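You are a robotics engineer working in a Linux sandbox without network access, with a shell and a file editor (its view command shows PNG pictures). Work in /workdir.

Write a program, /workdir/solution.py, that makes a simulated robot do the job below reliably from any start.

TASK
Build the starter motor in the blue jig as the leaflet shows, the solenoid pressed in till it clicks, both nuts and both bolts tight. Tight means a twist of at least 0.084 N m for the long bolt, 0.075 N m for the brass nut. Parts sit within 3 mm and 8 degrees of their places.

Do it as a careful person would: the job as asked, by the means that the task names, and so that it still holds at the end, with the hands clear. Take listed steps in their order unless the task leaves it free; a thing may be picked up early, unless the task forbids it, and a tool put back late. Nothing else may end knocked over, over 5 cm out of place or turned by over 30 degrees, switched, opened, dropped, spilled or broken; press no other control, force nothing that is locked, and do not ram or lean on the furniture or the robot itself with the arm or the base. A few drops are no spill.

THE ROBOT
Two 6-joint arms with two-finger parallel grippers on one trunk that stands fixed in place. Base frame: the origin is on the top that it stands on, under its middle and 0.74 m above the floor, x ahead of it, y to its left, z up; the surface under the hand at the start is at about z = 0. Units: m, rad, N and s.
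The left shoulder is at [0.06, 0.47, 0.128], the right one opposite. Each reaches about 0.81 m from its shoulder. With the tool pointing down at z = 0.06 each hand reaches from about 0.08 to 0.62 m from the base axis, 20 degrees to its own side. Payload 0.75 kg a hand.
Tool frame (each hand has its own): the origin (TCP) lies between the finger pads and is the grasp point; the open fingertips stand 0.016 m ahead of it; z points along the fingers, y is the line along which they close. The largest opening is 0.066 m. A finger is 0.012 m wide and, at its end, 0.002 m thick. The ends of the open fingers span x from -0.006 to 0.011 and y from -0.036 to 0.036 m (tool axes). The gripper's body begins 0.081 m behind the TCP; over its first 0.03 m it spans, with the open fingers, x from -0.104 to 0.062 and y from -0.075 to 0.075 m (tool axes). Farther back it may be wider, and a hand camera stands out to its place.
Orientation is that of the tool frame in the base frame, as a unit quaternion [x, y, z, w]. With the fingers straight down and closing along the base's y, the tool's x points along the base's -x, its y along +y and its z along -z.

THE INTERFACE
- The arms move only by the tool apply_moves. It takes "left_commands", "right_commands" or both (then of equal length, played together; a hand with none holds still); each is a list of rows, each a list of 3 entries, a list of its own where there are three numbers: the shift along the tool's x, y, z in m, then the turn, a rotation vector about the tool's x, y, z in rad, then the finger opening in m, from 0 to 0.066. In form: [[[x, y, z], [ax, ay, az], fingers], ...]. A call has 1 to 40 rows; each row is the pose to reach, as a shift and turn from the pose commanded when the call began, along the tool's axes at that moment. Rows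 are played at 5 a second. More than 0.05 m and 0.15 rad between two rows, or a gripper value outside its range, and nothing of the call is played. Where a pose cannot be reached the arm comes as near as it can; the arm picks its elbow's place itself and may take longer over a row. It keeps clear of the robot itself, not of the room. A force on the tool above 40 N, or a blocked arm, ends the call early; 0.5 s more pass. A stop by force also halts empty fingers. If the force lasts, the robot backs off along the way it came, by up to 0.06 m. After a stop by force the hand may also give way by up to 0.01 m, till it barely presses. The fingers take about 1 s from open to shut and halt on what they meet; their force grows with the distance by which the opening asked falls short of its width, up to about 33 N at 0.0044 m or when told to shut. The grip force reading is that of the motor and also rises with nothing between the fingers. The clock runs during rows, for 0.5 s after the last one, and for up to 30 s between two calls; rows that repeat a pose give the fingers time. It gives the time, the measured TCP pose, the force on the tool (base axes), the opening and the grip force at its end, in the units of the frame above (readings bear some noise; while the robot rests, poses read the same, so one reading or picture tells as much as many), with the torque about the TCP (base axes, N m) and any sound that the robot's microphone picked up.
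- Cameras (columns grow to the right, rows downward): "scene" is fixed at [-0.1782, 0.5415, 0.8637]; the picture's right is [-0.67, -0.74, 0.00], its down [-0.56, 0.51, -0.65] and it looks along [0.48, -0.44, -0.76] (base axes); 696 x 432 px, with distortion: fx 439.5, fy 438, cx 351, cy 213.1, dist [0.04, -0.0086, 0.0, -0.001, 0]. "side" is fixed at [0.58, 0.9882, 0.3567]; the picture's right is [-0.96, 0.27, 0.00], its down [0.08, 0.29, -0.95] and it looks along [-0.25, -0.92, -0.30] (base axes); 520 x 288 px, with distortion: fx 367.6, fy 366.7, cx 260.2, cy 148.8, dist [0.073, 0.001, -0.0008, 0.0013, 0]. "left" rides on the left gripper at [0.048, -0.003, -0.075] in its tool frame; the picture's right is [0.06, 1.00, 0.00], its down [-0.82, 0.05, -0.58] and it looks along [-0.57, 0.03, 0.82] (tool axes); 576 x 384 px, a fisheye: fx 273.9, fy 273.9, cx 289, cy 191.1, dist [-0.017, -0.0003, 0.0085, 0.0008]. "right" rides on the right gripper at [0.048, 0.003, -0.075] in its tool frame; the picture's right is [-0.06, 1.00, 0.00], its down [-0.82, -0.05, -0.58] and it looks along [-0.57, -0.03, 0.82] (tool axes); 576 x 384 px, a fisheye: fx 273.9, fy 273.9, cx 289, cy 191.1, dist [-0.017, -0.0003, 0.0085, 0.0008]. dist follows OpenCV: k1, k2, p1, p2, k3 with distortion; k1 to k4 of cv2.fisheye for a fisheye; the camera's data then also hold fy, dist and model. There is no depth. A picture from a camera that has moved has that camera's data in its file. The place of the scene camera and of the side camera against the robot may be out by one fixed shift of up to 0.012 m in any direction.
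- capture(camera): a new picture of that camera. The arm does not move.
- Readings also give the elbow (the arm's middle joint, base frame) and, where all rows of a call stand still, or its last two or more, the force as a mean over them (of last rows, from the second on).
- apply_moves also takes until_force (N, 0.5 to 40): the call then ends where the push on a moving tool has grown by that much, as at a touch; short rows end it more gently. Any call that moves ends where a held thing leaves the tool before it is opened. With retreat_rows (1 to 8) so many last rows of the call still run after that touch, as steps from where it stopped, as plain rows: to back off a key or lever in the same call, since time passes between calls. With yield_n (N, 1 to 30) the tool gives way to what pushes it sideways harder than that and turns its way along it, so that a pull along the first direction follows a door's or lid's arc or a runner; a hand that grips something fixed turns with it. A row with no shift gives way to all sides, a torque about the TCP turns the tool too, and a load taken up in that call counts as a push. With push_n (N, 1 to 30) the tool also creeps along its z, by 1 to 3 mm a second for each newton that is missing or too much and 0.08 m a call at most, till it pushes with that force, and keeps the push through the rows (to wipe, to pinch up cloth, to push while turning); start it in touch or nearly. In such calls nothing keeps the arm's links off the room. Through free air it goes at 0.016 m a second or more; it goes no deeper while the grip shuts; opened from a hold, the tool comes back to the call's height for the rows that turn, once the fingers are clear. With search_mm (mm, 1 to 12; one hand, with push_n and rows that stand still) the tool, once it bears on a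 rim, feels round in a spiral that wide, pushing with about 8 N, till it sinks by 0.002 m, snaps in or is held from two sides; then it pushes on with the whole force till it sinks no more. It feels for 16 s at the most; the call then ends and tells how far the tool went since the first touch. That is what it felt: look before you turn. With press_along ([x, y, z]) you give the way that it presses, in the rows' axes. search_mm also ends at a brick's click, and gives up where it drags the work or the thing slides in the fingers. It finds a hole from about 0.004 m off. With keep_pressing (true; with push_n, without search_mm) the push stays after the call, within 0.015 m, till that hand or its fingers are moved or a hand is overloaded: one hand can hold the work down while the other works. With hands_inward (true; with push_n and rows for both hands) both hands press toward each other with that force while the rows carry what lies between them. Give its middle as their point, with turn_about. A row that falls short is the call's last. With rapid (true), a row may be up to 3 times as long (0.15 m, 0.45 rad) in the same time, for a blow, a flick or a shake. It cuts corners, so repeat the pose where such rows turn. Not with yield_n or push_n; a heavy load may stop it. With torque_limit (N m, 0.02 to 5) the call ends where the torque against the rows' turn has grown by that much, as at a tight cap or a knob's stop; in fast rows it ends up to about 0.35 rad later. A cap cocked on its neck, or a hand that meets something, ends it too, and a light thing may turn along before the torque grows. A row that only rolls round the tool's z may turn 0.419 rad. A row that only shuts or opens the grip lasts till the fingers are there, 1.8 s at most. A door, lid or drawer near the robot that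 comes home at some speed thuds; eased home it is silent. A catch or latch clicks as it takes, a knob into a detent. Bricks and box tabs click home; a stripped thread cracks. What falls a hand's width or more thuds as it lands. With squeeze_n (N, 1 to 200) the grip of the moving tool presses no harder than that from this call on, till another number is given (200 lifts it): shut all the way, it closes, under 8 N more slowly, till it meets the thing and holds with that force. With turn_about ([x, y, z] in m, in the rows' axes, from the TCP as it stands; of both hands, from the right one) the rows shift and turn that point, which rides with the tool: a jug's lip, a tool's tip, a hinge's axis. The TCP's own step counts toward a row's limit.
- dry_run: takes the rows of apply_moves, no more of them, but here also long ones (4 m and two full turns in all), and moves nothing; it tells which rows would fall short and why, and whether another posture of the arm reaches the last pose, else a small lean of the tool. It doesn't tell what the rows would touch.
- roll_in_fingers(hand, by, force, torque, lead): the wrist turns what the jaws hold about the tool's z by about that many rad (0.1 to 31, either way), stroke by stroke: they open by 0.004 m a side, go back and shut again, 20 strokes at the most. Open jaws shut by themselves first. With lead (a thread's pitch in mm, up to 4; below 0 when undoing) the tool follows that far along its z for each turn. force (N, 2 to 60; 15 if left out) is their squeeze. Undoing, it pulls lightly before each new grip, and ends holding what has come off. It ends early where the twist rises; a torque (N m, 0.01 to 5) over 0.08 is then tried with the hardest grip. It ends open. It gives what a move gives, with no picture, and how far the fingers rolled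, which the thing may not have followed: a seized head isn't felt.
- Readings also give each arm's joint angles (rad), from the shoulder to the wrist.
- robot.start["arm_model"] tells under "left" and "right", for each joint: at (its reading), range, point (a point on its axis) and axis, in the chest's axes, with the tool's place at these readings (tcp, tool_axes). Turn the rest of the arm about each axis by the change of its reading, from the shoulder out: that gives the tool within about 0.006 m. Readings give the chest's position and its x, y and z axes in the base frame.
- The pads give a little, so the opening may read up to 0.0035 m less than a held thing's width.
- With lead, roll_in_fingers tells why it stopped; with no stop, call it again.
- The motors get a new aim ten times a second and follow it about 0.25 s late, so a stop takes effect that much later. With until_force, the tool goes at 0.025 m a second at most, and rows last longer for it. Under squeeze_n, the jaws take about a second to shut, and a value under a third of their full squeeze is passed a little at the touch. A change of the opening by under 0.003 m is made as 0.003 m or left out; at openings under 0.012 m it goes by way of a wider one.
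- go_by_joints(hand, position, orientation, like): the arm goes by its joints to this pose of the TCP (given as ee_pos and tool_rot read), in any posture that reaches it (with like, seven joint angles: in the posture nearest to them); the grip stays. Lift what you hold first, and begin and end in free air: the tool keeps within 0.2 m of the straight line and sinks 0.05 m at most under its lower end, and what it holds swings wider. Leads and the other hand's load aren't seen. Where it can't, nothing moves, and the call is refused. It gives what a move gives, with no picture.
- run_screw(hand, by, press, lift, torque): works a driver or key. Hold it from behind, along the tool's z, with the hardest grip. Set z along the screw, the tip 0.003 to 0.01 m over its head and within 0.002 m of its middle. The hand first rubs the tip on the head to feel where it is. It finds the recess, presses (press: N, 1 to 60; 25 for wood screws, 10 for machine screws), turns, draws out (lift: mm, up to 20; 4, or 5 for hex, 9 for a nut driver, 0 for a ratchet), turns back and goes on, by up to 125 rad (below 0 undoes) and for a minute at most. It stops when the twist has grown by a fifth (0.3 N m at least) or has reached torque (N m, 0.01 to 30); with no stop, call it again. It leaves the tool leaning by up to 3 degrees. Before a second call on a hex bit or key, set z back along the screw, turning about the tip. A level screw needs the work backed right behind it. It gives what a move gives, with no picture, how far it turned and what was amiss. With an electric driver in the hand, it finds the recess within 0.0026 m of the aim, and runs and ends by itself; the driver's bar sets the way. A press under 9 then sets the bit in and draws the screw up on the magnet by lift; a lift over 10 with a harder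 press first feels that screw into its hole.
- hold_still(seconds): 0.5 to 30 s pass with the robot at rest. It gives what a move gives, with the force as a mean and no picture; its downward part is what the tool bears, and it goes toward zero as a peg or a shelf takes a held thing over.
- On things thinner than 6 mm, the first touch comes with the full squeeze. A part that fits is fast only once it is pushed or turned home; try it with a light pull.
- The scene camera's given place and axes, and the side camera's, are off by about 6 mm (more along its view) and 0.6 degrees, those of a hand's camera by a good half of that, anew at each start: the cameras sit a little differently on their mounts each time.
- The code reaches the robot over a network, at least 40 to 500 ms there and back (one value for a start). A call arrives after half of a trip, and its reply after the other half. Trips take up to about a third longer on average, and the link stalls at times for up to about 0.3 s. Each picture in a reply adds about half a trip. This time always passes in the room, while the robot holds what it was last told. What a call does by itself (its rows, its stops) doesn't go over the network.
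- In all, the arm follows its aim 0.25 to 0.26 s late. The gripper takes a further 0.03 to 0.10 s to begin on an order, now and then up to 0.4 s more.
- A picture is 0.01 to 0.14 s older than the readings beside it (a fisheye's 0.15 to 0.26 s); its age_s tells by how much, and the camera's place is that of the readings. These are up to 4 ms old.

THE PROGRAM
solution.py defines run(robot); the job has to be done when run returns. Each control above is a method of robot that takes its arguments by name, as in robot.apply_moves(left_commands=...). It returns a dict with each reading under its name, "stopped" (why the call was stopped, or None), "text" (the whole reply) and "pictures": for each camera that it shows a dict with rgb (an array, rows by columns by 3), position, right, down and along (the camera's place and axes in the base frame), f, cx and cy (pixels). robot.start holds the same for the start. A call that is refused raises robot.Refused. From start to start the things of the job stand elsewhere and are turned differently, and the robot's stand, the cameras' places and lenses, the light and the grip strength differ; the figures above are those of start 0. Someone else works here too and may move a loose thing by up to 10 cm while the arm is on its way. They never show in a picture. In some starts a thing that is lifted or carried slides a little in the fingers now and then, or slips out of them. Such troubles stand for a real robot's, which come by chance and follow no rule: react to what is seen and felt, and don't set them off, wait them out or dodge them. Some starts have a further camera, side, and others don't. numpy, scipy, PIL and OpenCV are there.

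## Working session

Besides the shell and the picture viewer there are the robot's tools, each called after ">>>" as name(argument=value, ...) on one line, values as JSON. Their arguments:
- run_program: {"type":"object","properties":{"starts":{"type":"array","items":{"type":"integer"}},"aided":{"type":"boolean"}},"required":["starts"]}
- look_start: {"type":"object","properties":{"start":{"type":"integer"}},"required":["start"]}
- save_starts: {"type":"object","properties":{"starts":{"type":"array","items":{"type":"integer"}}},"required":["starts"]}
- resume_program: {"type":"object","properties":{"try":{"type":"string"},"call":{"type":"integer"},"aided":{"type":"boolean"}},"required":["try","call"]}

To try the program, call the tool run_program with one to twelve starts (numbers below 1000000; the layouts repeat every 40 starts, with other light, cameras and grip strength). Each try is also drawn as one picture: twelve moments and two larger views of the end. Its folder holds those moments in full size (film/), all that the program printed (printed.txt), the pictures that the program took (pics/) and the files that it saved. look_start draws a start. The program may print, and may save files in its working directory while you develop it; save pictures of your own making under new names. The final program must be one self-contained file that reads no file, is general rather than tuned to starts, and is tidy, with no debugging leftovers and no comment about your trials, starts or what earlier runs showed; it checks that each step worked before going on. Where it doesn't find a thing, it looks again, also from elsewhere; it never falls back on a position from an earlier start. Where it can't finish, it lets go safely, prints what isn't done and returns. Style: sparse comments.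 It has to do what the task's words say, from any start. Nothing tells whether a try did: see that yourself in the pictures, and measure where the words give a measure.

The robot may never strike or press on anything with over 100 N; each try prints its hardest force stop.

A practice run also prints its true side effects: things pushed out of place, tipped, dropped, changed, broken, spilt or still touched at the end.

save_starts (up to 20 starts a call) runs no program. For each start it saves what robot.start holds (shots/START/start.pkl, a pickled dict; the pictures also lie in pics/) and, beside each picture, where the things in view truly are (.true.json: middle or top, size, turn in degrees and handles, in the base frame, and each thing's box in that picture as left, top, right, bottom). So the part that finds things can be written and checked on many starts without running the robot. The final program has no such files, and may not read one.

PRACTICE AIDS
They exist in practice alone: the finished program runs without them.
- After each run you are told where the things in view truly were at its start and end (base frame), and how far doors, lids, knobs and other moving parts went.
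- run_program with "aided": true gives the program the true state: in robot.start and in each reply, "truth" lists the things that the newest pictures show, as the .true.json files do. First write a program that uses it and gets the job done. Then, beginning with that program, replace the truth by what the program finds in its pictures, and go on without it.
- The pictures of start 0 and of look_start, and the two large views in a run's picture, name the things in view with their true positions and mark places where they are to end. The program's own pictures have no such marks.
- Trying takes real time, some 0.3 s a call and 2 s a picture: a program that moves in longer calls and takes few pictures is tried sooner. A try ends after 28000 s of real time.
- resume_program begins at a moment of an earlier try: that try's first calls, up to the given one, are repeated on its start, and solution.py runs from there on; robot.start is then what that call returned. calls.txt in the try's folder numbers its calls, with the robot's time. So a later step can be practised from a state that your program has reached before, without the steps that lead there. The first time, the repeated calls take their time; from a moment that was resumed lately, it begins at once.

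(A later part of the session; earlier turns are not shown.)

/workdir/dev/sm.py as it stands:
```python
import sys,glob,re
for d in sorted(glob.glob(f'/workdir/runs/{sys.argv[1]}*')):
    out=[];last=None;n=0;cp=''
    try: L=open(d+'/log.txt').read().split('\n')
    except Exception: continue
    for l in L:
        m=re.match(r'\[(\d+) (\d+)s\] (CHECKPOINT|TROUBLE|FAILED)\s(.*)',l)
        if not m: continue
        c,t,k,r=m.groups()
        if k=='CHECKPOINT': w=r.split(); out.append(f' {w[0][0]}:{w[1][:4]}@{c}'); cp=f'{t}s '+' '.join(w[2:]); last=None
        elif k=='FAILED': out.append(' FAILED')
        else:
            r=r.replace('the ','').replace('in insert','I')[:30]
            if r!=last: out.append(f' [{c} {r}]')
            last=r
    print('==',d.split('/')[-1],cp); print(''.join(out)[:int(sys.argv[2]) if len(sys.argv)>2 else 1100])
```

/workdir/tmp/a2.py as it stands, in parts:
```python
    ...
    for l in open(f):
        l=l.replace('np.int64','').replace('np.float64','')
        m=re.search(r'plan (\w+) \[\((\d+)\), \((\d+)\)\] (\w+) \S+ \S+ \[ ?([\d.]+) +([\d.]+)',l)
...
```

```bash
cd /workdir; python3 dev/sm.py 070 2>&1 | fold -w 230; grep -h "slipped out" runs/0[4-7]*/log.txt | grep -v "in insert" | sed 's/.*the \([a-z]*\) slipped.*/\1/' | sort | uniq -c; grep -h "^\[[0-9]* [0-9]*s\] gap" runs/0[4-7]*/log.txt | awk '{print $5}' | sort | uniq -c
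```

```text
== 070_start1013 1364s rss 369 806 real 1367 wait 1024 cpu 168
 p:nose@94 p:pini@134 p:ring@187 p:carr@216 p:plan@271 p:plan@309 p:plan@345 p:bear@412 p:arma@465 p:barr@501 [512 barrel slipped out of fingers] FAILED p:plun@674 p:sole@704 c:sole@773 p:brus@806 [988 brushes slipped out of finge
rs] [1080 fingers missed brushes] [1219 I brushes doesn't go in] [1344 brushes slipped out of fingers] [1497 I brushes doesn't go in] [1629 no place was found to set brus] FAILED
== 070_start1016 2499s real 3240 wait 2847 cpu 229
 p:nose@95 p:pini@141 p:ring@185 p:carr@226 p:plan@283 p:plan@327 p:plan@364 [369 planet isn't where it was] p:bear@437 p:arma@472 p:barr@517 p:plun@575 p:sole@614 c:sole@700 p:brus@732 p:nut@804 t:nut@850 p:nut@927 t:nut@966 p:co
ve@1038 p:bolt@1102 p:bolt@1205 s:bolt@1273 t:bolt@1332 [1452 bolt stalled early] [1472 fingers came off bolt] t:bolt@1516 [1533 fingers came off bolt] e:1577@1577
== 070_start1017 2532s real 3171 wait 2821 cpu 194
 p:nose@95 p:pini@133 p:ring@207 p:carr@243 p:plan@311 p:plan@374 p:plan@408 p:bear@446 p:arma@482 p:barr@528 p:plun@580 p:sole@614 c:sole@661 p:brus@697 p:nut@744 t:nut@778 p:nut@839 t:nut@885 p:cove@941 p:bolt@1003 p:bolt@1103 s
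:bolt@1205 t:bolt@1268 t:bolt@1328 e:1344@1344
== 070_start1018 2019s real 2879 wait 2502 cpu 219
 p:nose@94 p:pini@127 p:ring@182 p:carr@233 p:plan@294 p:plan@324 p:plan@364 p:bear@397 p:arma@430 p:barr@468 p:plun@530 p:sole@566 c:sole@616 p:brus@653 p:nut@697 t:nut@731 p:nut@799 t:nut@834 p:cove@893 [902 cover isn't where it
 was] p:bolt@954 p:bolt@1061 s:bolt@1174 t:bolt@1235 t:bolt@1386 e:1405@1405
== 070_start1019 2841s real 3730 wait 3259 cpu 289
 p:nose@95 p:pini@137 p:ring@206 p:carr@239 [244 carrier isn't where it was] p:plan@328 p:plan@378 p:plan@412 p:bear@448 p:arma@484 p:barr@516 p:plun@609 p:sole@648 [676 solenoid isn't where it was] c:sole@830 p:brus@888 p:nut@964
 t:nut@1010 [1042 fingers came off nut] p:nut@1146 t:nut@1190 [1223 fingers came off nut] p:cove@1287 p:bolt@1341 [1358 fingers missed bolt] p:bolt@1444 s:bolt@1554 t:bolt@1616 [1682 fingers came off bolt] t:bolt@1713 [1727 finger
s came off bolt] e:1743@1743
== 070_start1052 3173s real 4301 wait 3821 cpu 304
 p:nose@96 p:pini@137 p:ring@185 p:carr@223 p:plan@281 p:plan@310 p:plan@350 p:bear@388 p:arma@420 p:barr@456 p:plun@531 p:sole@566 c:sole@628 p:brus@661 [691 no free way for left arm] [778 brushes slipped out of fingers] p:nut@84
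5 t:nut@887 [917 fingers came off nut] p:nut@1013 t:nut@1053 [1076 fingers came off nut] p:cove@1148 p:bolt@1226 p:bolt@1550 s:bolt@1640 t:bolt@1711 [1787 fingers came off bolt] [1807 bolt stalled early] [1842 fingers came off bol
t] t:bolt@1885 e:1900@1900
== 070_start1082 2792s real 3506 wait 3115 cpu 221
 p:nose@94 p:pini@135 p:ring@179 p:carr@208 p:plan@262 p:plan@296 p:plan@328 p:bear@367 p:arma@403 p:barr@437 p:plun@518 p:sole@552 c:sole@605 p:brus@668 p:nut@723 [729 nut can't be reached that way] t:nut@766 [842 fingers came of
f nut] p:nut@875 t:nut@916 p:cove@991 [1011 cover slipped out of fingers] p:bolt@1084 p:bolt@1180 s:bolt@1281 t:bolt@1353 [1432 fingers came off bolt] t:bolt@1452 e:1473@1473
== 070_start1084 3044s real 4482 wait 4033 cpu 270
 p:nose@95 p:pini@130 p:ring@168 p:carr@205 p:plan@254 p:plan@300 p:plan@330 p:bear@373 p:arma@409 p:barr@446 p:plun@538 p:sole@571 c:sole@645 p:brus@670 p:nut@711 [714 nut is turned otherwise than i] t:nut@749 [769 fingers came o
ff nut] p:nut@847 [850 nut is turned otherwise than i] t:nut@887 p:cove@952 p:bolt@1008 [1023 fingers missed bolt] p:bolt@1109 s:bolt@1458 t:bolt@1529 [1597 fingers came off bolt] t:bolt@1613 e:1628@1628
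== 070_start1103 2453s real 3424 wait 2984 cpu 256
 p:nose@94 [111 I nose slipped out of fingers] [111 nose slipped out of fingers] p:pini@175 p:ring@215 p:carr@247 p:plan@298 p:plan@336 p:plan@407 p:bear@444 p:arma@477 [489 armature slipped out of finger] p:barr@537 p:plun@620 p:
sole@675 c:sole@774 p:brus@805 p:nut@857 t:nut@896 [957 fingers came off nut] p:nut@988 t:nut@1029 p:cove@1102 p:bolt@1159 p:bolt@1254 s:bolt@1399 t:bolt@1466 t:bolt@1592 e:1614@1614
      3 armature
      4 barrel
      6 bearing
      2 bolt
      5 brushes
      1 carrier
      4 cover
      4 nose
     10 nut
      1 pinion
      8 planet
      1 solenoid
    143 10.40
      3 11.00
    156 12.80
    318 18.00
     26 18.30
     83 2.50
     75 20.20
    100 21.00
     69 21.80
     78 25.80
     69 27.80
     92 32.10
      4 39.20
      6 43.80
     11 44.40
     90 53.00
     95 55.60
     71 6.10
     82 60.00
```

```bash
cd /workdir; for f in $(grep -l "barrel slipped" runs/0[3-7]*/log.txt); do echo "== $f"; grep -B8 "TROUBLE.*barrel slipped" $f | grep "plan \|held\|gap\|reply\|route\|lower" | cut -c1-170 | head -8; echo "  other slips: $(grep 'slipped out' $f | grep -v 'in insert' | sed 's/.*the \([a-z]*\) slipped.*/\1/' | tr '\n' ' ')"; done; cat src/e_arm.py
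```

```text
== runs/066_start1002/log.txt
[479 728s] route False 45 tilt 10.58 [ 1.2  0.6  0.5 -0.3  1.4  0.4] [ 1.4  0.3  1.7 -0.3  0.6  0.6] 2.15
[479 728s] route True 45 tilt 10.58 [ 1.2  0.6  0.5 -0.3  1.4  0.4] [ 1.4  0.3  1.7 -0.3  0.6  0.6] 4.29
[480 739s]   reply apply_moves stopped in row 3 (right hand): the force on the tool passed its limit at 40 N (the readings are from after the stop); the commanded pose is
[480 739s] route True 40 tilt 0.00 [ 1.2  0.5  0.7 -0.4  1.4  0.5] [ 1.4  0.3  1.7 -0.3  0.6  0.6] 0.48
[482 747s]   reply apply_moves stopped in row 16 (right hand): the held thing left the tool; the commanded pose is now the measured one heard: thud
  other slips: barrel 
== runs/069_start1042/log.txt
[488 726s] held barrel [-2.2 -0.1 -0.9 -0.2  1.5 -1.1] 0.61 0.60 -0.01 
[491 730s]   reply apply_moves stopped in row 1 (right hand): the held thing left the tool; the commanded pose is now the measured one 
  other slips: barrel 
== runs/069_start1063/log.txt
[507 732s] gap 4.80 2.50 32.80 [-1.4 -0.5 -0.3 -0.  -0.2  0.4]
[509 733s] held barrel [-5.4 14.8 -0.3 10.   3.4 -0.5] 0.76 0.75 -0.00 
[509 733s] route False 47 tilt 31.01 [ 0.1  0.3  1.7  1.   1.3 -1.9] [ 1.3  0.4  1.6  0.5  0.6 -0.8] 3.55
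[510 745s]   reply apply_moves stopped in row 5 (right hand): the held thing left the tool; the commanded pose is now the measured one 
  other slips: barrel 
== runs/070_start1013/log.txt
[509 887s] gap 4.40 2.50 33.30 [-0.7 -0.2  0.6 -0.  -0.1  0.2]
[511 888s] held barrel [ 0.4  2.1  0.4  2.9 -1.3 -0. ] 0.59 0.59 0.00 
[511 888s] route True 37 tilt 0.00 [-0.1  0.3  1.6  0.6  1.1  1.6] [-0.1 -0.4  2.4  0.5  1.1  1.5] 0.20
[512 895s]   reply apply_moves stopped in row 7 (right hand): the held thing left the tool; the commanded pose is now the measured one 
  other slips: barrel brushes brushes brushes 


# ---------------------------------------------------------------- arms

ELBOW, FOREARM, HAND = np.array([0.0596, 0, 0.3]), 0.3, 0.1997
JOINT_AXES = (2, 1, 1, 2, 1, 2)
JOINT_LOW = np.array([-2.9, -1.5, 0.45, -2.3, 0.25, -2.98])
JOINT_HIGH = np.array([2.9, 1.18, 2.9, 2.3, 2.14, 2.98])
STIFFNESS = np.array([43, 200, 210, 10, 37, 10.0])
PLAY = np.array([1.8, 9, 5.8, 2, 3.6, 1.5]) * MM
DOWN = np.diag([-1.0, 1, -1, 1])
OPEN = 0.066


class Trouble(Exception):
    """A step didn't go as planned."""


def spin(axis, angles):
    T = np.tile(np.eye(4), np.shape(angles) + (1, 1))
    a, b = (axis + 1) % 3, (axis + 2) % 3
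    T[..., a, a] = T[..., b, b] = np.cos(angles)
    T[..., b, a] = np.sin(angles)
    T[..., a, b] = -T[..., b, a]
    return T


def links(base, q):
    """The frame after each joint; the last is the tool's."""
    frames, T = [], base
    for j, axis in enumerate(JOINT_AXES):
        T = T @ pose({2: ELBOW, 3: FOREARM * EZ, 5: HAND * EZ}.get(j, 0)) @ spin(axis, q[..., j])
        frames.append(T)
    return frames


def joints_for(T):
    """Joint angles for tool poses in the shoulder's frame; a pose out of reach gives a straight elbow."""
    x, y, z = np.moveaxis(T[..., :3, 3] - HAND * T[..., :3, 2], -1, 0)
    upper, bend, span = norm(ELBOW), np.arctan2(ELBOW[0], ELBOW[2]), np.sqrt(x * x + y * y + z * z)
    a = np.arccos(np.clip((upper ** 2 + span ** 2 - FOREARM ** 2) / (2 * upper * span), -1, 1))
    b = np.arccos(np.clip((span ** 2 - upper ** 2 - FOREARM ** 2) / (2 * upper * FOREARM), -1, 1))
    waist, shoulder, elbow = np.arctan2(y, x), np.arctan2(np.hypot(x, y), z) - a - bend, b + bend
    M = spin(1, -shoulder - elbow) @ spin(2, -waist) @ T
    return np.stack([waist, shoulder, elbow, np.arctan2(M[..., 1, 2], M[..., 0, 2]),
                     np.arccos(np.clip(M[..., 2, 2], -1, 1)), np.arctan2(M[..., 2, 1], -M[..., 2, 0])], -1)


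def slack(q):
    """How far joint angles are from their nearest limit."""
    return np.minimum(q - JOINT_LOW, JOINT_HIGH - q).min(-1)


def moment(q, load):
    """The torque that the arm's own weight and a load put on the shoulder."""
    shoulder, forearm = q[..., 1], q[..., 1] + q[..., 2]
    elbow = ELBOW[0] * np.cos(shoulder) + ELBOW[2] * np.sin(shoulder)
    wrist = elbow + FOREARM * np.sin(forearm)
    hand = np.sin(forearm) * np.cos(q[..., 4]) + np.cos(forearm) * np.cos(q[..., 3]) * np.sin(q[..., 4])
    return 8 * elbow + 8.2 * wrist + (3.8 + load) * (wrist + HAND * hand)


def jacobian(frames):
    """Twist of the tool, in its own frame, per turn of each joint."""
    back = inv(frames[-1])
    return np.array([adjoint(back @ T)[:, 3 + axis] for T, axis in zip(frames, JOINT_AXES)]).T


def steps_between(poses):
    moves = np.linalg.norm(np.diff(poses[:, :3, 3], axis=0), axis=1)
    cosines = (np.einsum('nij,nij->n', poses[1:, :3, :3], poses[:-1, :3, :3]) - 1) / 2
    return moves, np.arccos(np.clip(cosines, -1, 1))


class Arm:
    """One arm. Poses are true ones: the readings, corrected by what the cameras have shown."""

    def __init__(self, robot, name, sounds):
        self.robot, self.name, self.side, self.sounds = robot, name, 1 if name == 'left' else -1, sounds
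        self.shoulder = pose(np.add(robot.start['chest position'], (0.06, 0.47 * self.side, 0)))
        self.base = self.fitted = self.shoulder
        self.zero, self.tip = np.zeros(6), np.eye(4)
        self.read(robot.start)
        self.aim, self.aimed, self.opening = self.reading, self.q, OPEN
        self.mount = inv(self.reading) @ Picture(robot.start['pictures'][name]).given
        self.sag, self.play, self.doubt = np.array([0, -9, -7, 0, -3, 0]) * MM, PLAY.copy(), 3.0
        self.other, self.adrift, self.sighted, self.pressing, self.ease = None, True, None, False, 9.2
        self.held, self.grip, self.width, self.held_gap, self.load = None, None, 0.0, 0.0, 0.0

    def read(self, reply):
        def get(key):
            return np.array(reply[f'{self.name}_{key}'], float)

        self.reading = pose(get('ee_pos'), Rotation.from_quat(get('tool_rot')).as_matrix())
        q = get('joint angles')[[0, 1, 3, 4, 5, 6]] * np.where(np.array(JOINT_AXES) == 2, -self.side, 1)
        frames = links(self.shoulder, q)
        self.q = q + np.linalg.pinv(jacobian(frames)[:3], 0.05) @ (inv(frames[-1]) @ self.reading)[:3, 3]
        self.gap, self.force, self.torque = float(get('finger_gap')), get('wrist_force'), get('torque')
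        self.squeeze = float(get('grip_force'))

    def frames(self, q):
        frames = links(self.base, q + self.zero)
        return frames[:-1] + [frames[-1] @ self.tip]

    @property
    def tool(self):
        return self.frames(self.q)[-1]

    def solve(self, T):
        return joints_for(inv(self.base) @ T @ inv(self.tip)) - self.zero

    def correct(self, tool):
        """Takes this as the tool's true pose, for moves nearby."""
        self.base, self.sighted = twist(untwist(tool @ inv(self.tool) @ self.base)), self.q

    def forget(self):
        self.base, self.sighted = self.fitted, None

    def hold(self, thing, grip, width, weight):
        self.held, self.grip, self.width, self.held_gap = thing, grip, width, self.gap
        self.load, self.doubt = weight, self.doubt + 1
        thing.tries, thing.misses = 0, []

    def release(self):
        thing = self.held
        thing.T = self.part
        self.held, self.load = None, 0.0
        return thing

    @property
    def part(self):
        """The pose of the held part."""
        return self.tool @ self.grip

    @property
    def foot(self):
        return self.part[:3, 3]

    def line(self, T, step=0.012):
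        """Joint angles along the straight line from the tool to T."""
        start = self.tool
        move = untwist(inv(start) @ T)
        n = int(max(norm(move[:3]) / step, norm(move[3:]) / (step * 8))) + 1
        path = self.solve(np.array([start @ twist(move * (i + 1) / n) for i in range(n)]))
        if slack(path).min() < -0.06 or np.abs(np.diff(np.r_[[self.q], path], axis=0)).max() > 0.6:
            raise Trouble(f"the {self.name} arm can't reach along that line")
        return path

    def give(self, q, force, ahead=0.0):
        """How far the joints' aims must lead for the tool to exert this force, so far ahead of its origin."""
        frames = self.frames(q)
        frames[-1] = frames[-1] @ shift(z=ahead)
        return jacobian(frames)[:3].T @ (force @ frames[-1][:3, :3]) / STIFFNESS

    def _paced(self, path, speed):
        """One set of joint angles per row, at this speed or one for each posture, slowing toward the end."""
        path = np.r_[[self.q], path]
        counts = (np.abs(np.diff(path, axis=0)).max(1) / 0.02).astype(int) + 1
        fine = np.concatenate([np.linspace(a, b, n, endpoint=False) for a, b, n in zip(path, path[1:], counts)] + [path[-1:]])
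        moves, turns = steps_between(links(self.shoulder, fine)[-1])
        speed, bends = np.repeat(speed * np.ones(len(counts)), counts), np.abs(np.diff(fine, axis=0)).max(1)
        rows = np.r_[0, np.cumsum(np.max([moves / (0.2 * speed), turns / np.minimum(0.135, 3 * speed),
                                          bends / np.minimum(0.2, 0.04 + 0.75 * speed)], 0) + 1e-9)]
        marks = np.linspace(0, rows[-1], int(rows[-1]) + 2)
        if rows[-1] > 0.5:
            marks = np.r_[marks[:-1], marks[-1] - marks[1] * np.array([0.45, 0.12, 0])]
        return np.array([np.interp(marks, rows, column) for column in fine.T]).T

    def follow(self, path, speed=0.2, free=True):
        """Plays a joint path, leading each joint by its friction; in free air, learns from how it ends."""
        points = self._paced(np.array(path), speed)
        ways, way = [], np.zeros(6)
        for i, step in enumerate(np.diff(points, axis=0)):
            ahead = points[min(i + 6, len(points) - 1)] - points[i]
            way = np.where((np.abs(ahead) > 0.0004) & (ahead * step > 0), np.sign(step), way)
            ways.append(way)
        borne = np.linspace(self.give(points[0], self.load * EZ), self.give(points[-1], self.load * EZ), len(ways))
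        idle = np.clip((self.aimed - self.q - self.sag - borne[0]) / self.play, -0.6, 0.6)
        ways = np.array(ways)
        aims = points[1:] + self.sag + borne + self.play * np.where(ways == 0, idle, ways)
        whole = self._send(aims)
        self.doubt += 0.03 + min(1.0, 2 * np.abs(points[-1] - points[0]).max() ** 2)
        if whole and free:
            way = way * (np.abs(points[-1] - points[max(0, len(points) - 7)]) > 0.0004)
            surprise = np.clip(self.aimed - self.q - self.sag - borne[-1] - self.play * way, -0.03, 0.03) * (way != 0)
            gain = self.doubt / (self.doubt + 1)
            self.sag, self.doubt = self.sag + gain * surprise, gain
            far = np.abs(points[-1] - points[0]) > 0.008
            self.play = np.clip(self.play + 0.06 * (1 - gain) * surprise * way * far, 0.6 * PLAY, 1.5 * PLAY)
        return whole

    def _send(self, aims, **limits):
        aims = np.r_[[self.aimed], aims]
        moves, turns = steps_between(links(self.shoulder, aims)[-1])
        parts = np.maximum(moves / 0.046, turns / 0.14).astype(int) + 1
        aims = np.concatenate([np.linspace(a, b, n + 1)[1:] for a, b, n in zip(aims, aims[1:], parts)])
        for batch in np.array_split(aims, -(-len(aims) // 40)):
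            poses = links(self.shoulder, batch)[-1]
            rows = [[xi[:3].tolist(), xi[3:].tolist(), self.opening] for xi in map(untwist, inv(self.aim) @ poses)]
            reply = self.call('apply_moves', **{f'{self.name}_commands': rows}, **limits)
            self.aim, self.aimed = poses[-1], batch[-1]
            if reply['stopped'] or 'short' in reply['text']:
                self.lose_aim()
                return False
        return True

    def call(self, control, **arguments):
        try:
            reply = getattr(self.robot, control)(**arguments)
        except self.robot.Refused as refusal:
            raise Trouble(f'a move was refused: {refusal}') from None
        self.read(reply)
        self.sounds += re.findall(r'\b(snap|click|pop)\b', reply['text'])
        if reply['stopped'] and self.other.pressing:
            # A stop ends the other hand's push, too.
            self.other.read(reply)
            self.other.lose_aim()
        if self.held and (self.gap < max(self.held_gap - 0.004, 0.0008) or 'left the tool' in reply['text']):
            thing = self.release()
            thing.lost = True
            self.lose_aim()
            raise Trouble(f'the {thing.name} slipped out of the fingers')
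        return reply

    def lose_aim(self, aimed=None):
        """After a stop the motors keep their lead, but their aims are known only roughly."""
        self.aimed = self.q + self.sag + self.give(self.q, self.load * EZ) if aimed is None else aimed
        self.aim, self.adrift, self.doubt = links(self.shoulder, self.aimed)[-1], True, self.doubt + 1

    def find_aim(self):
        """In free air, makes the robot's commanded pose a known one again."""
        if self.adrift:
            self.aimed = np.clip(self.aimed, JOINT_LOW, JOINT_HIGH)
            aim = links(self.shoulder, self.aimed)[-1]
            self.call('go_by_joints', hand=self.name, position=aim[:3, 3].tolist(),
                      orientation=Rotation.from_matrix(aim[:3, :3]).as_quat().tolist(),
                      like=np.insert(self.aimed * np.where(np.array(JOINT_AXES) == 2, -self.side, 1), 2, 0).tolist())
            self.aim, self.adrift = aim, False

    def go(self, T, speed=0.1, within=None, free=True):
        """Moves the tool straight to T and corrects it to come within that distance, unless something is in its way."""
        sag, whole, last = self.sag, self.follow(self.line(T), speed, free), np.inf
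        for _ in range(5 if within else 0):
            miss = norm(untwist(inv(self.tool) @ T) * [1, 1, 1, 0.04, 0.04, 0.04])
            if miss < within or not whole:
                break
            if miss > max(0.005, 0.85 * last):
                self.sag = sag
                return False
            whole, last = self.follow(self.line(T), 0.03), miss
        return whole

    def hover(self, T, within=0.0007):
        """Brings the held part to a pose nearby."""
        lever = 0.09 if self.held.name == 'bolt' else 0.04
        for _ in range(4):
            if norm(untwist(inv(T) @ self.part) * [1, 1, 0.5, lever, lever, 0.02]) > within:
                self.go(T @ inv(self.grip), 0.03)

    def press(self, q, force):
        """Makes the fingertips, which rest on something in this posture, bear straight down with this force."""
        aim = np.clip(q + self.sag - self.give(q, force * EZ, 0.016), JOINT_LOW, JOINT_HIGH)
        if not np.allclose(aim, self.aimed):
            self._send(np.linspace(self.aimed, aim, 7)[[1, 2, 3, 4, 5, 6, 6, 6]])
        self.pressing = force > 0

    def roll(self, to, step, limit):
        """Turns the last joint alone to this angle, or till the torque has grown by the limit; tells why it stopped early."""
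        angles = np.linspace(0, to - self.aimed[5], int(abs(to - self.aimed[5]) / step) + 2)[1:41].tolist()
        rows = [[[0, 0, 0], [0, 0, angle], self.opening] for angle in angles]
        stopped = self.call('apply_moves', **{f'{self.name}_commands': rows}, torque_limit=limit)['stopped'] or ''
        self.aim, self.aimed = self.aim @ rz(angles[-1]), self.aimed + angles[-1] * np.eye(6)[5]
        if stopped:
            self.lose_aim(np.r_[self.aimed[:5], self.q[5]])
            if 'torque' not in stopped and 'left the tool' not in stopped:
                raise Trouble(f'the {self.name} wrist was stopped')
        return stopped

    def relax(self, opening, **limits):
        """Moves the fingers while the joints' aims go to where friction holds the arm best."""
        self.opening = min(opening, OPEN)
        self._send((self.q + self.sag)[None], **limits)

    def set_fingers(self, opening, **limits):
        self.opening = min(opening, OPEN)
        self._send(self.aimed[None], **limits)

    def picture(self):
        return Picture(self.robot.capture(camera=self.name)['pictures'][self.name])
```

```bash
cd /workdir; for f in runs/06[3-9]*/log.txt runs/070*/log.txt; do awk -v f=$(basename $(dirname $f)) '/CHECKPOINT place barrel/{on=1} /CHECKPOINT place plunger/{on=0} on&&/ plan /{p=$4" "$5" "$6" "$7" "$9} on&&/ gap /{g=$4" "$6; first=1} on&&first&&/held barrel/{s=$0; sub(/.*held barrel/,"",s); print f,p,"gap",g,substr(s,1,50); first=0} on&&/TROUBLE|insert -inf/{print "      ",$0}' $f; done | sed 's/np.int64//g' | cut -c1-150
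```

```text
       [617 1032s] TROUBLE the fingers missed the barrel
064_start185 right [(13), (19)] True -0.60 gap 4.60 33.20  [-2.7 -2.1  0.6 -1.1  2.7 -0.7] 0.56 0.57 0.01 
064_start194 right [(17), (8)] True -0.60 gap 4.10 25.10  [ 0.4 -0.1 -0.5  0.9  0.   0.1] 0.68 0.69 0.01 
064_start195 right [(14), (6)] True -0.20 gap 3.00 31.90  [ 0.8  0.1  0.1 -0.1 -0.2  0.1] 0.64 0.64 0.00 
064_start196 right [(15), (15)] True -0.20 gap 3.00 32.40  [ 1.3 -1.1 -0.5 -0.5 -0.8  0.6] 0.67 0.68 0.00 
064_start198 right [(6), (18)] True -0.40 gap 3.10 33.70  [ 0.4  1.8 -2.4  0.5 -0.3  0.7] 0.47 0.50 0.02 
064_start199 right [(3), (18)] True -0.40 gap 3.10 32.50  [-1.7  1.  -0.8  1.   0.1 -1.4] 0.71 0.68 -0.03 
064_start203 right [(2), (1)] True -0.80 gap 4.20 29.60  [ 0.9  1.3 -0.3  1.1 -0.7 -0.8] 0.62 0.61 -0.00 
064_start215 right [(9), (8)] True -0.60 gap 4.90 31.50  [ 5.8 -4.6 -1.3 -3.1 -3.8 -0.5] 0.53 0.52 -0.01 
064_start220 right [(10), (8)] True -0.60 gap 4.10 33.00  [ 5.6 -4.3 -0.3 -2.5 -3.8  0.2] 0.54 0.54 -0.00 
066_start1001 right [(6), (19)] True -0.60 gap 4.00 29.60  [-0.   2.6 -1.7  1.7 -0.7  0.7] 0.55 0.48 -0.07 
066_start1002 right [(16), (12)] True -0.80 gap 4.40 31.80  [ 2.3 -1.8 -1.   0.3 -1.8  1.7] 0.68 0.68 -0.00 
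       [479 728s] TROUBLE in insert the right arm can't reach along that line
       [479 728s] insert -inf [0. 0.]
       [482 747s] TROUBLE the barrel slipped out of the fingers
       [504 795s] TROUBLE the fingers missed the barrel
       [520 855s] TROUBLE the fingers missed the barrel
       [541 897s] TROUBLE the fingers missed the barrel
       [556 956s] TROUBLE the fingers missed the barrel
       [630 1072s] TROUBLE the fingers missed the barrel
       [645 1131s] TROUBLE the fingers missed the barrel
       [660 1165s] TROUBLE the fingers missed the barrel
       [675 1224s] TROUBLE the fingers missed the barrel
       [692 1259s] TROUBLE the fingers missed the barrel
       [709 1319s] TROUBLE the fingers missed the barrel
       [726 1380s] TROUBLE the fingers missed the barrel
066_start1004 right [(9), (12)] True -0.80 gap 4.10 25.20  [ 0.8 -5.5 -1.5 -3.7 -1.2  1.6] 0.73 0.72 -0.01 
       [499 818s] insert -inf [0. 0.]
       [499 818s] insert -inf [0. 0.]
066_start1004 left [(2), (7)] True -0.40 gap 3.10 24.70  [-1.4 -1.  -1.6 -0.2  0.1 -0.3] 0.68 0.67 -0.00 
066_start1007 right [(11), (7)] True -0.40 gap 3.30 33.30  [ 1.3 -1.7 -1.6 -0.9 -0.3  0.5] 0.55 0.55 0.00 
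066_start1009 right [(5), (18)] True -0.40 gap 3.00 33.20  [-1.2  1.8 -1.9  1.1  0.5 -0.6] 0.68 0.67 -0.01 
066_start1011 right [(5), (4)] True -0.20 gap 2.70 33.40  [-0.1  0.3 -0.4 -0.   0.1 -0. ] 0.66 0.67 0.00 
066_start1014 right [(5), (19)] True -0.60 gap 3.50 29.10  [-1.4  2.2 -1.7  1.3  0.4 -0.7] 0.50 0.50 -0.00 
066_start1023 right [(7), (0)] True -1.00 gap 6.10 30.60  [-4.  11.4  0.3  9.   2.8 -0.4] 0.70 0.71 0.00 
066_start1024 right [(11), (18)] True -0.40 gap 3.50 28.80  [-0.6 -1.5 -1.2 -0.5  0.8 -1. ] 0.68 0.69 0.01 
069_start1000 right [(4), (0)] True -1.00 gap 5.00 32.90  [-2.9  1.  -1.4  1.8  1.  -1.3] 0.70 0.70 0.00 
069_start1005 right [(2), (1)] True -0.80 gap 4.30 33.30  [-1.2  0.2 -0.4  0.4 -0.  -0.5] 0.68 0.67 -0.01 
069_start1006 right [(22), (11)] True -1.00 gap 5.10 25.80  [-10.1   8.9  -1.2   5.8   6.8   1.1] 0.58 0.63 0
069_start1008 right [(15), (12)] True -0.80 gap 3.70 32.90  [ 1.3 -1.3 -1.  -0.3 -0.8  0.6] 0.69 0.68 -0.00 
069_start1010 right [(3), (1)] True -0.80 gap 4.10 29.40  [-2.  -1.1 -0.   0.1  0.3 -0.6] 0.68 0.68 0.00 
069_start1012 right [(7), (0)] True -1.00 gap 4.80 33.40  [-3.2  7.1 -0.8  5.4  2.2 -0.6] 0.77 0.76 -0.00 
069_start1042 right [(7), (0)] True -1.00 gap 4.90 33.10  [-2.2  6.6 -0.2  6.1  2.  -0.5] 0.72 0.71 -0.01 
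       [491 730s] TROUBLE in insert the barrel slipped out of the fingers
       [491 730s] TROUBLE the barrel slipped out of the fingers
069_start1044 right [(11), (0)] True -1.00 gap 4.80 32.20  [-9.5  1.3 -1.2  1.   6.4 -0.5] 0.72 0.72 -0.00 
069_start1063 right [(7), (0)] True -1.00 gap 4.80 32.80  [-5.4 14.8 -0.3 10.   3.4 -0.5] 0.76 0.75 -0.00 
       [510 745s] TROUBLE the barrel slipped out of the fingers
069_start1063 right [(16), (0)] True -1.00 gap 4.40 33.10  [-20.7 -18.5   5.9 -12.   14.5   4.4] 0.65 0.66 0
       [533 810s] insert -inf [0. 0.]
       [533 810s] insert -inf [0. 0.]
069_start1063 left [(17), (8)] True -0.60 gap 4.60 33.10  [ 4.  15.3 -1.6  9.2 -2.1 -0.8] 0.52 0.52 0.00 
070_start1013 right [(5), (16)] True -0.60 gap 4.40 33.30  [ 0.4  2.1  0.4  2.9 -1.3 -0. ] 0.59 0.59 0.00 
       [511 888s] insert -inf [0. 0.]
       [511 888s] insert -inf [0. 0.]
       [512 895s] TROUBLE the barrel slipped out of the fingers
070_start1016 right [(7), (16)] True -0.60 gap 4.00 33.10  [-0.5  0.2 -0.8  0.8 -0.1  0.1] 0.52 0.52 -0.00 
070_start1017 right [(10), (14)] True -0.20 gap 2.60 32.50  [-2.6  1.1 -0.9  0.4  0.8  0.5] 0.56 0.55 -0.01 
070_start1018 right [(6), (16)] True -0.60 gap 4.20 30.20  [-1.8 -0.  -1.9  0.8  0.7 -0.9] 0.58 0.57 -0.01 
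070_start1019 right [(3), (0)] True -0.80 gap 3.90 32.40  [-2.1 -1.8  0.6  0.1 -0.2 -0.5] 0.68 0.67 -0.01 
070_start1052 right [(21), (13)] False -0.00 gap 2.90 32.20  [ 0.6  0.3 -0.2  0.1 -0.2 -0.1] 0.66 0.66 0.01 
070_start1052 left [(5), (15)] True -0.40 gap 3.20 31.80  [-0.4  1.6 -0.4  1.1  0.2 -0.7] 0.67 0.67 0.00 
070_start1082 right [(9), (0)] True -0.80 gap 4.20 32.70  [-2.2 -2.1 -0.5 -0.4  1.9 -1.5] 0.68 0.69 0.01 
070_start1082 left [(7), (6)] True -0.40 gap 3.00 33.30  [-1.3 -0.4 -1.1 -0.   0.8  0.7] 0.55 0.54 -0.01 
070_start1084 right [(9), (13)] False -0.00 gap 2.60 32.80  [-1.7  0.1 -0.6 -0.1  0.4  0.6] 0.65 0.64 -0.01 
070_start1084 left [(8), (7)] True -0.60 gap 4.20 33.00  [-1.4  1.   0.4  0.6  0.2  0.1] 0.53 0.54 0.00 
070_start1103 right [(10), (8)] True -0.80 gap 4.40 33.00  [-0.4 -2.2 -1.4 -2.  -1.2  1.3] 0.48 0.48 0.00 
070_start1103 left [(4), (7)] True -0.60 gap 3.90 33.70  [-0.4 -0.2 -1.4 -0.6 -0.  -0.3] 0.53 0.54 0.00 
```

```bash
cd /workdir; cat src/j_screws.py; awk '/CHECKPOINT place bolt/{f++} f==1{print}' runs/070_start1052/log.txt | grep -v "study\|held\|ear\|head\|lower" | cut -c1-190 | head -120
```

```text
# ---------------------------------------------------------------- nuts and bolts

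class Thread:
    """A screw's pitch, the fingers' gap on its flats and on its flange, and the height for the fingertips, in mm."""

    def __init__(self, *sizes):
        self.pitch, self.flats, self.flange, self.hold = np.array(sizes) * MM


THREADS = {'nut': Thread(1.25, 12.3, 16.4, 4), 'bolt': Thread(0.8, 9.5, 12.9, 128.4)}
ENGAGED, LOOSE = 0.007, 0.0195
TWIST = 0.12


class Screwing:
    """Runs a screw down and tightens it with strokes of the wrist, telling its height by counting the turns."""

    def __init__(self, fitter, seat):
        self.fitter, self.room, self.screw, self.seat = fitter, fitter.room, seat.thing, seat
        self.thread, self.arm, self.slant = THREADS[seat.name], None, None
        self.left, self.higher, self.stalls, self.misses = ENGAGED, 0.0, 0, 0

    @property
    def height(self):
        return max(self.left, 0) + self.higher

    @property
    def place(self):
        return shift(*self.seat.at(-ENGAGED)[:3, 3]) @ shift(z=self.height)

    def posture(self, arm, slant, back=0.0):
        """Joint angles that put the wrist's axis through the screw's flats."""
        flats = self.place @ shift(z=self.thread.hold + 0.002)
        return arm.solve(flats @ slant @ shift(z=0.002 - TIP - back - arm.tip[2, 3]) @ arm.tip)

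    def window(self, arm, slant):
        """The best span for the wrist, one that keeps the fingers free and near level: its merit and both ends."""
        angles = np.linspace(-2.9, 2.9, 59)
        q = np.c_[np.tile(self.posture(arm, slant, 0.003)[:5], (len(angles), 1)), angles]
        free = np.min([self.room.clearance(arm, q, gap, 0.003, [self.screw], np.zeros((0, 4)))
                       for gap in (self.thread.flange, LOOSE)], 0)
        rocking = np.abs(arm.frames(q)[-1][:, 2, 1])
        merit = np.minimum(np.minimum(free / 0.003, (0.33 - rocking) / 0.12), 1)
        return max((merit[i:j + 1].min() + 0.25 * np.log(j - i) - 0.003 * abs(angles[i] - arm.q[5]), angles[i], angles[j])
                   for i in range(len(angles)) for j in range(i + 6, min(i + 47, len(angles))))

    def choose_hand(self):
        """Takes the hand and the slant that have the best window with the least lean and a bent elbow."""
        tilts, ways = (a.ravel() for a in np.meshgrid(np.arange(0, 33, 2) * DEG, AZIMUTHS * DEG, indexing='ij'))
        slants, options = spin(2, ways) @ spin(1, tilts) @ spin(2, -ways) @ DOWN, []
        for arm in self.room.arms:
            arm.forget()
            q = np.array([self.posture(arm, slants, back) for back in (0, 0.015)]) * [1, 1, 1, 1, 1, 0]
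            score = np.where(slack(q).min(0) > 0.02, -tilts - 2 * np.maximum(0.9 - q[0, :, 2], 0) ** 2, -np.inf)
            for _ in range(5):
                k = score.argmax()
                if np.isfinite(score[k]):
                    options.append((score[k] + 0.3 * self.window(arm, shift(z=-self.height) @ slants[k])[0], arm, slants[k]))
                score[slants[:, :3, 2] @ slants[k, :3, 2] > np.cos(4.5 * DEG)] = -np.inf
        if not options:
            raise Trouble(f'neither hand can turn the {self.screw.name}')
        _, self.arm, self.slant = max(options, key=lambda option: option[0])
        log('driver', self.arm.name, lean_of(self.slant @ DOWN) / DEG, self.posture(self.arm, self.slant)[2], np.array(self.window(self.arm, self.slant)) * [10, 57, 57])

    def look(self):
        """Finds where the hand stands to the motor."""
        guess = Guess(self.place @ rz(heading(self.screw.T[:3, 0])), (0.0003, 0.0003, 0.002), (0.003, 0.003, 0.3))
        sights = self.fitter.study([View(self.arm)], {self.screw: [guess]}, self.seat.socket)
        log('  look', self.left / MM, self.higher / MM, tw(inv(self.place) @ guess.T)[:3], agreement(sights, self.screw), dev_screw(self.screw))
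        self.screw.T = self.place @ rz(heading(guess.T[:3, 0]))
        if agreement(sights) < 0.25:
            self.arm.forget()
            raise Trouble("the motor isn't where it was")

    def centre(self):
        arm = self.arm
        for _ in range(6):
            q = np.r_[self.posture(arm, self.slant)[:5], arm.q[5]]
            miss = (arm.frames(q)[-1] - arm.tool)[:3, 3]
            log('  centre', miss / MM)
            if norm(miss * [1, 1, 0.7]) < 0.001:
                break
            arm.follow([q], 0.03)

    def feel(self):
        """The fingers' gap tells whether they hold the flats, or are too low or too high for that."""
        gap, thread = self.arm.gap, self.thread
        if gap < thread.flats - 0.0012:
            self.higher, self.misses = max(self.higher - 0.0012, -0.0015 - max(self.left, 0)), self.misses + 1
            raise Trouble(f'the fingers came off the {self.screw.name}')
        if gap > thread.flange + 0.002:
            raise Trouble(f'the fingers met something beside the {self.screw.name}')
        self.misses, self.higher = 0, self.higher + 0.0004 if gap > thread.flange - 0.0009 else 0.96 * self.higher

    def open_fingers(self):
        for _ in range(2):
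            if self.arm.gap < LOOSE - 0.0015 or self.arm.opening < LOOSE:
                self.arm.relax(LOOSE, squeeze_n=200)

    def twist_home(self, last):
        """Turns on slowly with the hardest grip; tells whether the twist stopped that twice running."""
        arm, stops = self.arm, 0
        arm.set_fingers(0, squeeze_n=200)
        while stops == 1 or not stops and arm.aimed[5] < last - 0.05:
            stopped = arm.roll(min(max(last, arm.q[5] + 0.3), JOINT_HIGH[5] + 0.1), 0.04, TWIST)
            log('  tighten', bool(stopped), arm.q[5] / DEG, arm.gap / MM, arm.torque[2])
            self.feel()
            stops = stops + 1 if 'torque' in stopped else 0
        return stops == 2

    def stroke(self, short):
        """Takes the screw anew and turns it; tells whether it came tight."""
        arm, per_radian = self.arm, self.thread.pitch / (2 * np.pi)
        _, first, last = self.window(arm, self.slant)
        if arm.roll(first, 0.4, 0.12):
            raise Trouble('the open fingers caught on something')
        self.centre()
        last = min(last, first + (self.left - short) / per_radian + 0.1) if short else last
        near = self.left - (last - first) * per_radian < 0.0008
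        arm.relax(0, squeeze_n=18 if near else 10)
        log('  grip', arm.gap / MM, arm.force)
        self.feel()
        start, stopped = arm.q[5], ''
        try:
            stopped = arm.roll(last, 0.12 if near else 0.4, 0.06)
            tight = 'torque' in stopped and self.twist_home(last)
        finally:
            share = 1 if arm.gap > self.thread.flats - 0.0012 else 0.7 if stopped else 0
            self.left -= (arm.q[5] - start) * per_radian * share
        log('stroke', first / DEG, last / DEG, (arm.q[5] - start) / DEG, tight, arm.gap / MM, arm.force, self.left / MM, (arm.tool[2, 3] - TIP - self.place[2, 3] - self.thread.hold) / MM)
        self.feel()
        self.open_fingers()
        self.stalls = self.stalls + 1 if tight else 0
        return tight

    def run(self, short=0.0):
        """Tells whether the screw is home and tight, or as far short of that as asked."""
        self.choose_hand()
        arm, room = self.arm, self.room
        over = np.r_[self.posture(arm, self.slant, 0.015)[:5], self.window(arm, self.slant)[1]]
        room.make_way(arm, [over, np.r_[over[:5], over[5] + 2], np.r_[over[:5], over[5] + 4]])
        arm.set_fingers(LOOSE + 0.004)
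        room.travel(arm, over)
        self.look()
        try:
            self.centre()
            arm.set_fingers(LOOSE)
            looked = np.inf
            while self.left > (short or -ENGAGED):
                if self.left < looked - 0.002:
                    self.look()
                    looked = self.left
                if self.stroke(short):
                    if self.left > 0.002 and self.stalls < 3:
                        raise Trouble(f'the {self.screw.name} stalled early')
                    return True
            return bool(short)
        finally:
            self.open_fingers()
            self.fitter.back_off(arm, 0.025)
            self.screw.T = self.place @ rz(heading(self.screw.T[:3, 0]))
[1226 2099s] CHECKPOINT place bolt rss 372 1226 real 2235 wait 1825 cpu 232
[1226 2099s] plan right [np.int64(8), np.int64(2)] True -1.22 -1.20 [ 0. 20.]
[1229 2109s] locate bolt [0.1 1.4 0.2] [-0.2  0.1  0.1] tool [ 0.8 -0.   0.1  0.   0.1 -0. ] 0.55
[1232 2113s] locate bolt [ 0.9  1.9 -0.4] [-2.3  0.5  1.2] tool [ 0.1  0.1 -1.3 -0.  -0.1  0. ] 0.62
[1235 2117s] at grasp [ 0.1  0.5  0.1  0.2 -0.  -0.1] [-5.  -1.8  0.6]
[1237 2120s] gap 10.10 10.40 32.00 [-0.1 -0.  -0.6  0.1  0.2  0.1]
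[1239 2122s] insert -0.00 [0. 6.]
[1241 2125s] route True 34 tilt 0.51 [ 0.5  0.2  1.7  1.1  0.7 -1.5] [ 0.9  0.4  0.9  0.4  1.  -0.5] 0.20
[1247 2138s] over bolt [-1.5  3.4  0.   1.6  1.  -0.2] 0.62 0.56 0.68 [('est-true', array([0.5, 0.6, 2.1]), 3, 2.6)]
[1247 2138s]   gate [ 1.2 -1.  10.7] [ 2.4  0.8 -0.6]
[1255 2152s] over bolt [ 0.2 -0.2  0.2  0.1 -0.  -0.2] 0.58 0.69 0.58 [('est-true', array([ 1.2,  1.6, -0.2]), 1, 0.8)]
[1255 2152s]   gate [-0.4  0.6  3.3] [ 0.4 -0.2 -0.6]
[1264 2167s] over bolt [-0.1 -0.4 -0.4 -0.3  0.  -0.2] 0.61 0.63 0.62 [('est-true', array([ 1.7,  1.8, -1.9]), 1, 1.6)]
[1264 2167s]   gate [ 0.1 -0.4 -5.4] [-0.9  0.2 -0.2]
[1279 2192s]   thread 1.45 4.00 0.90 1.08
[1279 2192s]   thread 0.20 4.25 0.84 1.76
[1279 2192s]   thread -0.05 4.00 0.88 1.14
[1279 2192s]   thread -0.05 4.25 0.86 1.77
[1279 2192s]   gate [ 1.8 -0.2  1.5] [ 0.1  0.9 -1.8]
[1292 2210s]   thread 3.20 5.75 0.93 1.42
[1292 2210s]   thread 1.70 4.25 0.79 1.43
[1292 2210s]   thread 0.20 6.00 0.91 1.45
[1292 2210s]   thread 0.20 4.50 0.82 1.45
[1292 2210s]   gate [ 0.6 -5.6 -2.3] [-2.  -0.4  0. ]
[1300 2220s]   thread 1.95 4.75 0.74 1.35
[1300 2220s]   thread 1.95 5.00 0.95 1.03
[1300 2220s]   thread 0.20 4.75 0.73 1.34
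[1300 2220s]   thread 0.45 5.25 0.96 1.02
[1300 2220s]   gate [-1.2 -2.8  0.3] [-0.8  0.4 -0.4]
[1308 2230s]   thread -0.30 5.25 0.97 0.68
[1308 2230s]   thread -1.05 5.00 0.68 1.22
[1308 2230s]   thread -0.05 5.25 0.96 0.64
[1308 2230s]   thread 0.20 4.75 0.71 1.25
[1308 2230s]   gate [-0.3 -0.1  2.2] [-0.1 -0.2 -0.4]
[1315 2237s]   thread -2.05 4.75 0.65 0.78
[1315 2237s]   thread -0.05 4.50 0.70 0.78
[1315 2237s]   gauge 3.85
[1315 2237s]   caught 3.85 [0. 0.]
[1320 2244s]   thread -0.05 5.25 0.68 0.77
[1320 2244s]   thread -7.05 5.00 0.97 1.12
[1320 2244s]   thread 0.20 5.25 0.56 0.83
[1320 2244s]   thread -0.05 5.25 0.99 1.07
[1320 2244s]   gate [0.1 9.7 2.4] [ 4.1 -0.2 -0.1]
[1328 2253s]   thread 9.70 3.25 0.96 1.11
[1328 2253s]   thread -0.30 4.50 0.70 0.93
[1328 2253s]   thread 0.45 3.75 0.80 1.45
[1328 2253s]   thread -0.55 5.00 0.92 0.77
[1328 2253s]   gate [  1.6 -10.8  -0.7] [-5.4 -0.3 -0.5]
[1336 2264s]   thread 0.70 5.25 0.69 0.82
[1336 2264s]   thread -0.80 4.75 0.97 1.13
[1336 2264s]   thread 0.20 5.00 0.65 0.84
[1336 2264s]   thread -0.30 5.00 0.98 1.13
[1336 2264s]   gate [-2.3  1.2 -0.8] [0.6 0.4 0.3]
[1341 2268s]   thread 6.20 5.25 0.98 0.97
[1341 2268s]   thread 1.20 5.00 0.96 1.04
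[1341 2268s]   gauge 3.72
[1341 2268s]   caught 3.72 [0. 0.]
[1346 2275s]   thread -2.30 5.25 0.96 1.05
[1346 2275s]   thread -5.55 5.25 0.71 0.78
[1346 2275s]   thread -6.05 3.75 0.91 0.99
[1346 2275s]   thread -0.05 5.25 0.81 0.78
[1346 2275s]   gate [5.6 7.  0.4] [ 2.9 -3.2  0.3]
[1354 2285s]   thread -2.55 3.50 0.71 0.85
[1354 2285s]   thread -1.30 4.50 0.96 1.40
[1354 2285s]   thread -0.05 3.50 0.76 0.77
[1354 2285s]   thread 0.20 4.25 0.94 1.49
[1354 2285s]   gate [ 2.1 -1.   0.2] [-0.4 -1.2 -0.2]
[1359 2292s]   thread 8.20 5.25 0.95 1.38
[1359 2292s]   thread 4.45 4.25 0.73 1.07
[1359 2292s]   thread 0.20 5.25 0.93 1.48
[1359 2292s]   thread -0.30 4.75 0.78 0.98
[1359 2292s]   gate [-1.9 -6.1  0.4] [-3.2  1.4  0.5]
[1368 2301s]   thread 1.20 4.75 0.67 1.55
[1368 2301s]   thread -0.30 5.00 0.64 1.47
[1368 2301s]   gauge 3.19
[1368 2301s]   caught 3.19 [-0.8 -0.2]
[1373 2308s]   thread -1.05 4.75 0.67 1.30
[1373 2308s]   thread -6.05 3.75 0.97 1.12
[1373 2308s]   thread -0.05 4.75 0.59 1.28
[1373 2308s]   thread -0.05 3.50 0.99 1.12
[1373 2308s]   gate [-0.1  7.1  1.2] [ 3.2 -1.   0.7]
[1379 2316s]   thread 3.70 5.00 0.96 1.67
[1379 2316s]   thread -1.80 5.00 0.71 0.87
[1379 2316s]   thread 0.45 5.00 0.88 1.64
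[1379 2316s]   thread -0.05 5.00 0.85 0.94
[1379 2316s]   gate [ 0.2 -7.7  0.3] [-3.2  0.1  0.1]
[1387 2326s]   thread 2.45 4.75 0.75 0.96
[1387 2326s]   thread -0.30 4.75 0.95 1.06
[1387 2326s]   thread -0.80 4.25 0.66 0.89
[1387 2326s]   thread -0.05 4.75 0.98 1.08
[1387 2326s]   gate [-1.2 -0.   0.7] [ 0.   0.4 -0.1]
[1397 2336s]   thread -3.30 3.75 0.96 1.21
[1397 2336s]   thread 0.45 3.25 0.97 1.36
[1397 2336s]   gauge 3.15
[1397 2336s]   caught 3.15 [ 0.9 -0.4]
[1402 2343s]   thread -1.30 3.25 0.96 1.11
[1402 2343s]   thread 2.20 5.50 0.71 0.60
[1402 2343s]   thread -0.05 3.25 0.98 1.14
[1402 2343s]   thread 0.20 5.50 0.61 0.66
[1402 2343s]   gate [-1.1  3.   1.8] [1.3 1.5 0.2]
[1410 2353s]   thread -0.30 3.75 0.76 0.90
[1410 2353s]   thread 3.70 4.75 0.93 1.65
[1410 2353s]   thread 0.20 4.00 0.85 0.81
[1410 2353s]   thread 0.70 4.75 0.87 1.60
[1410 2353s]   gate [ 0.8 -8.2 -2.3] [-3.3 -0.5  0.5]
[1418 2363s]   thread -0.05 4.75 0.95 0.67
[1418 2363s]   thread 0.70 4.50 0.73 1.44
[1418 2363s]   thread -0.05 5.00 0.96 0.72
[1418 2363s]   thread -0.05 4.50 0.70 1.44
[1418 2363s]   gate [0.4 0.8 0.9] [0.3 0.1 0.1]
[1428 2373s]   thread -0.80 5.00 0.65 1.28
[1428 2373s]   thread -0.05 5.00 0.66 1.28
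[1428 2373s]   gauge 2.86
[1428 2373s]   caught 2.86 [0.  0.9]
[1433 2380s]   thread -0.55 5.25 0.66 1.01
[1433 2380s]   thread 1.70 5.00 0.97 1.08
[1433 2380s]   thread -0.05 5.25 0.72 1.06
[1433 2380s]   thread 0.20 5.00 0.95 1.06
[1433 2380s]   gate [-0.3 -0.6  1.1] [-1.1 -0.3  0.2]
[1438 2386s]   thread 0.20 4.75 0.95 1.03
```

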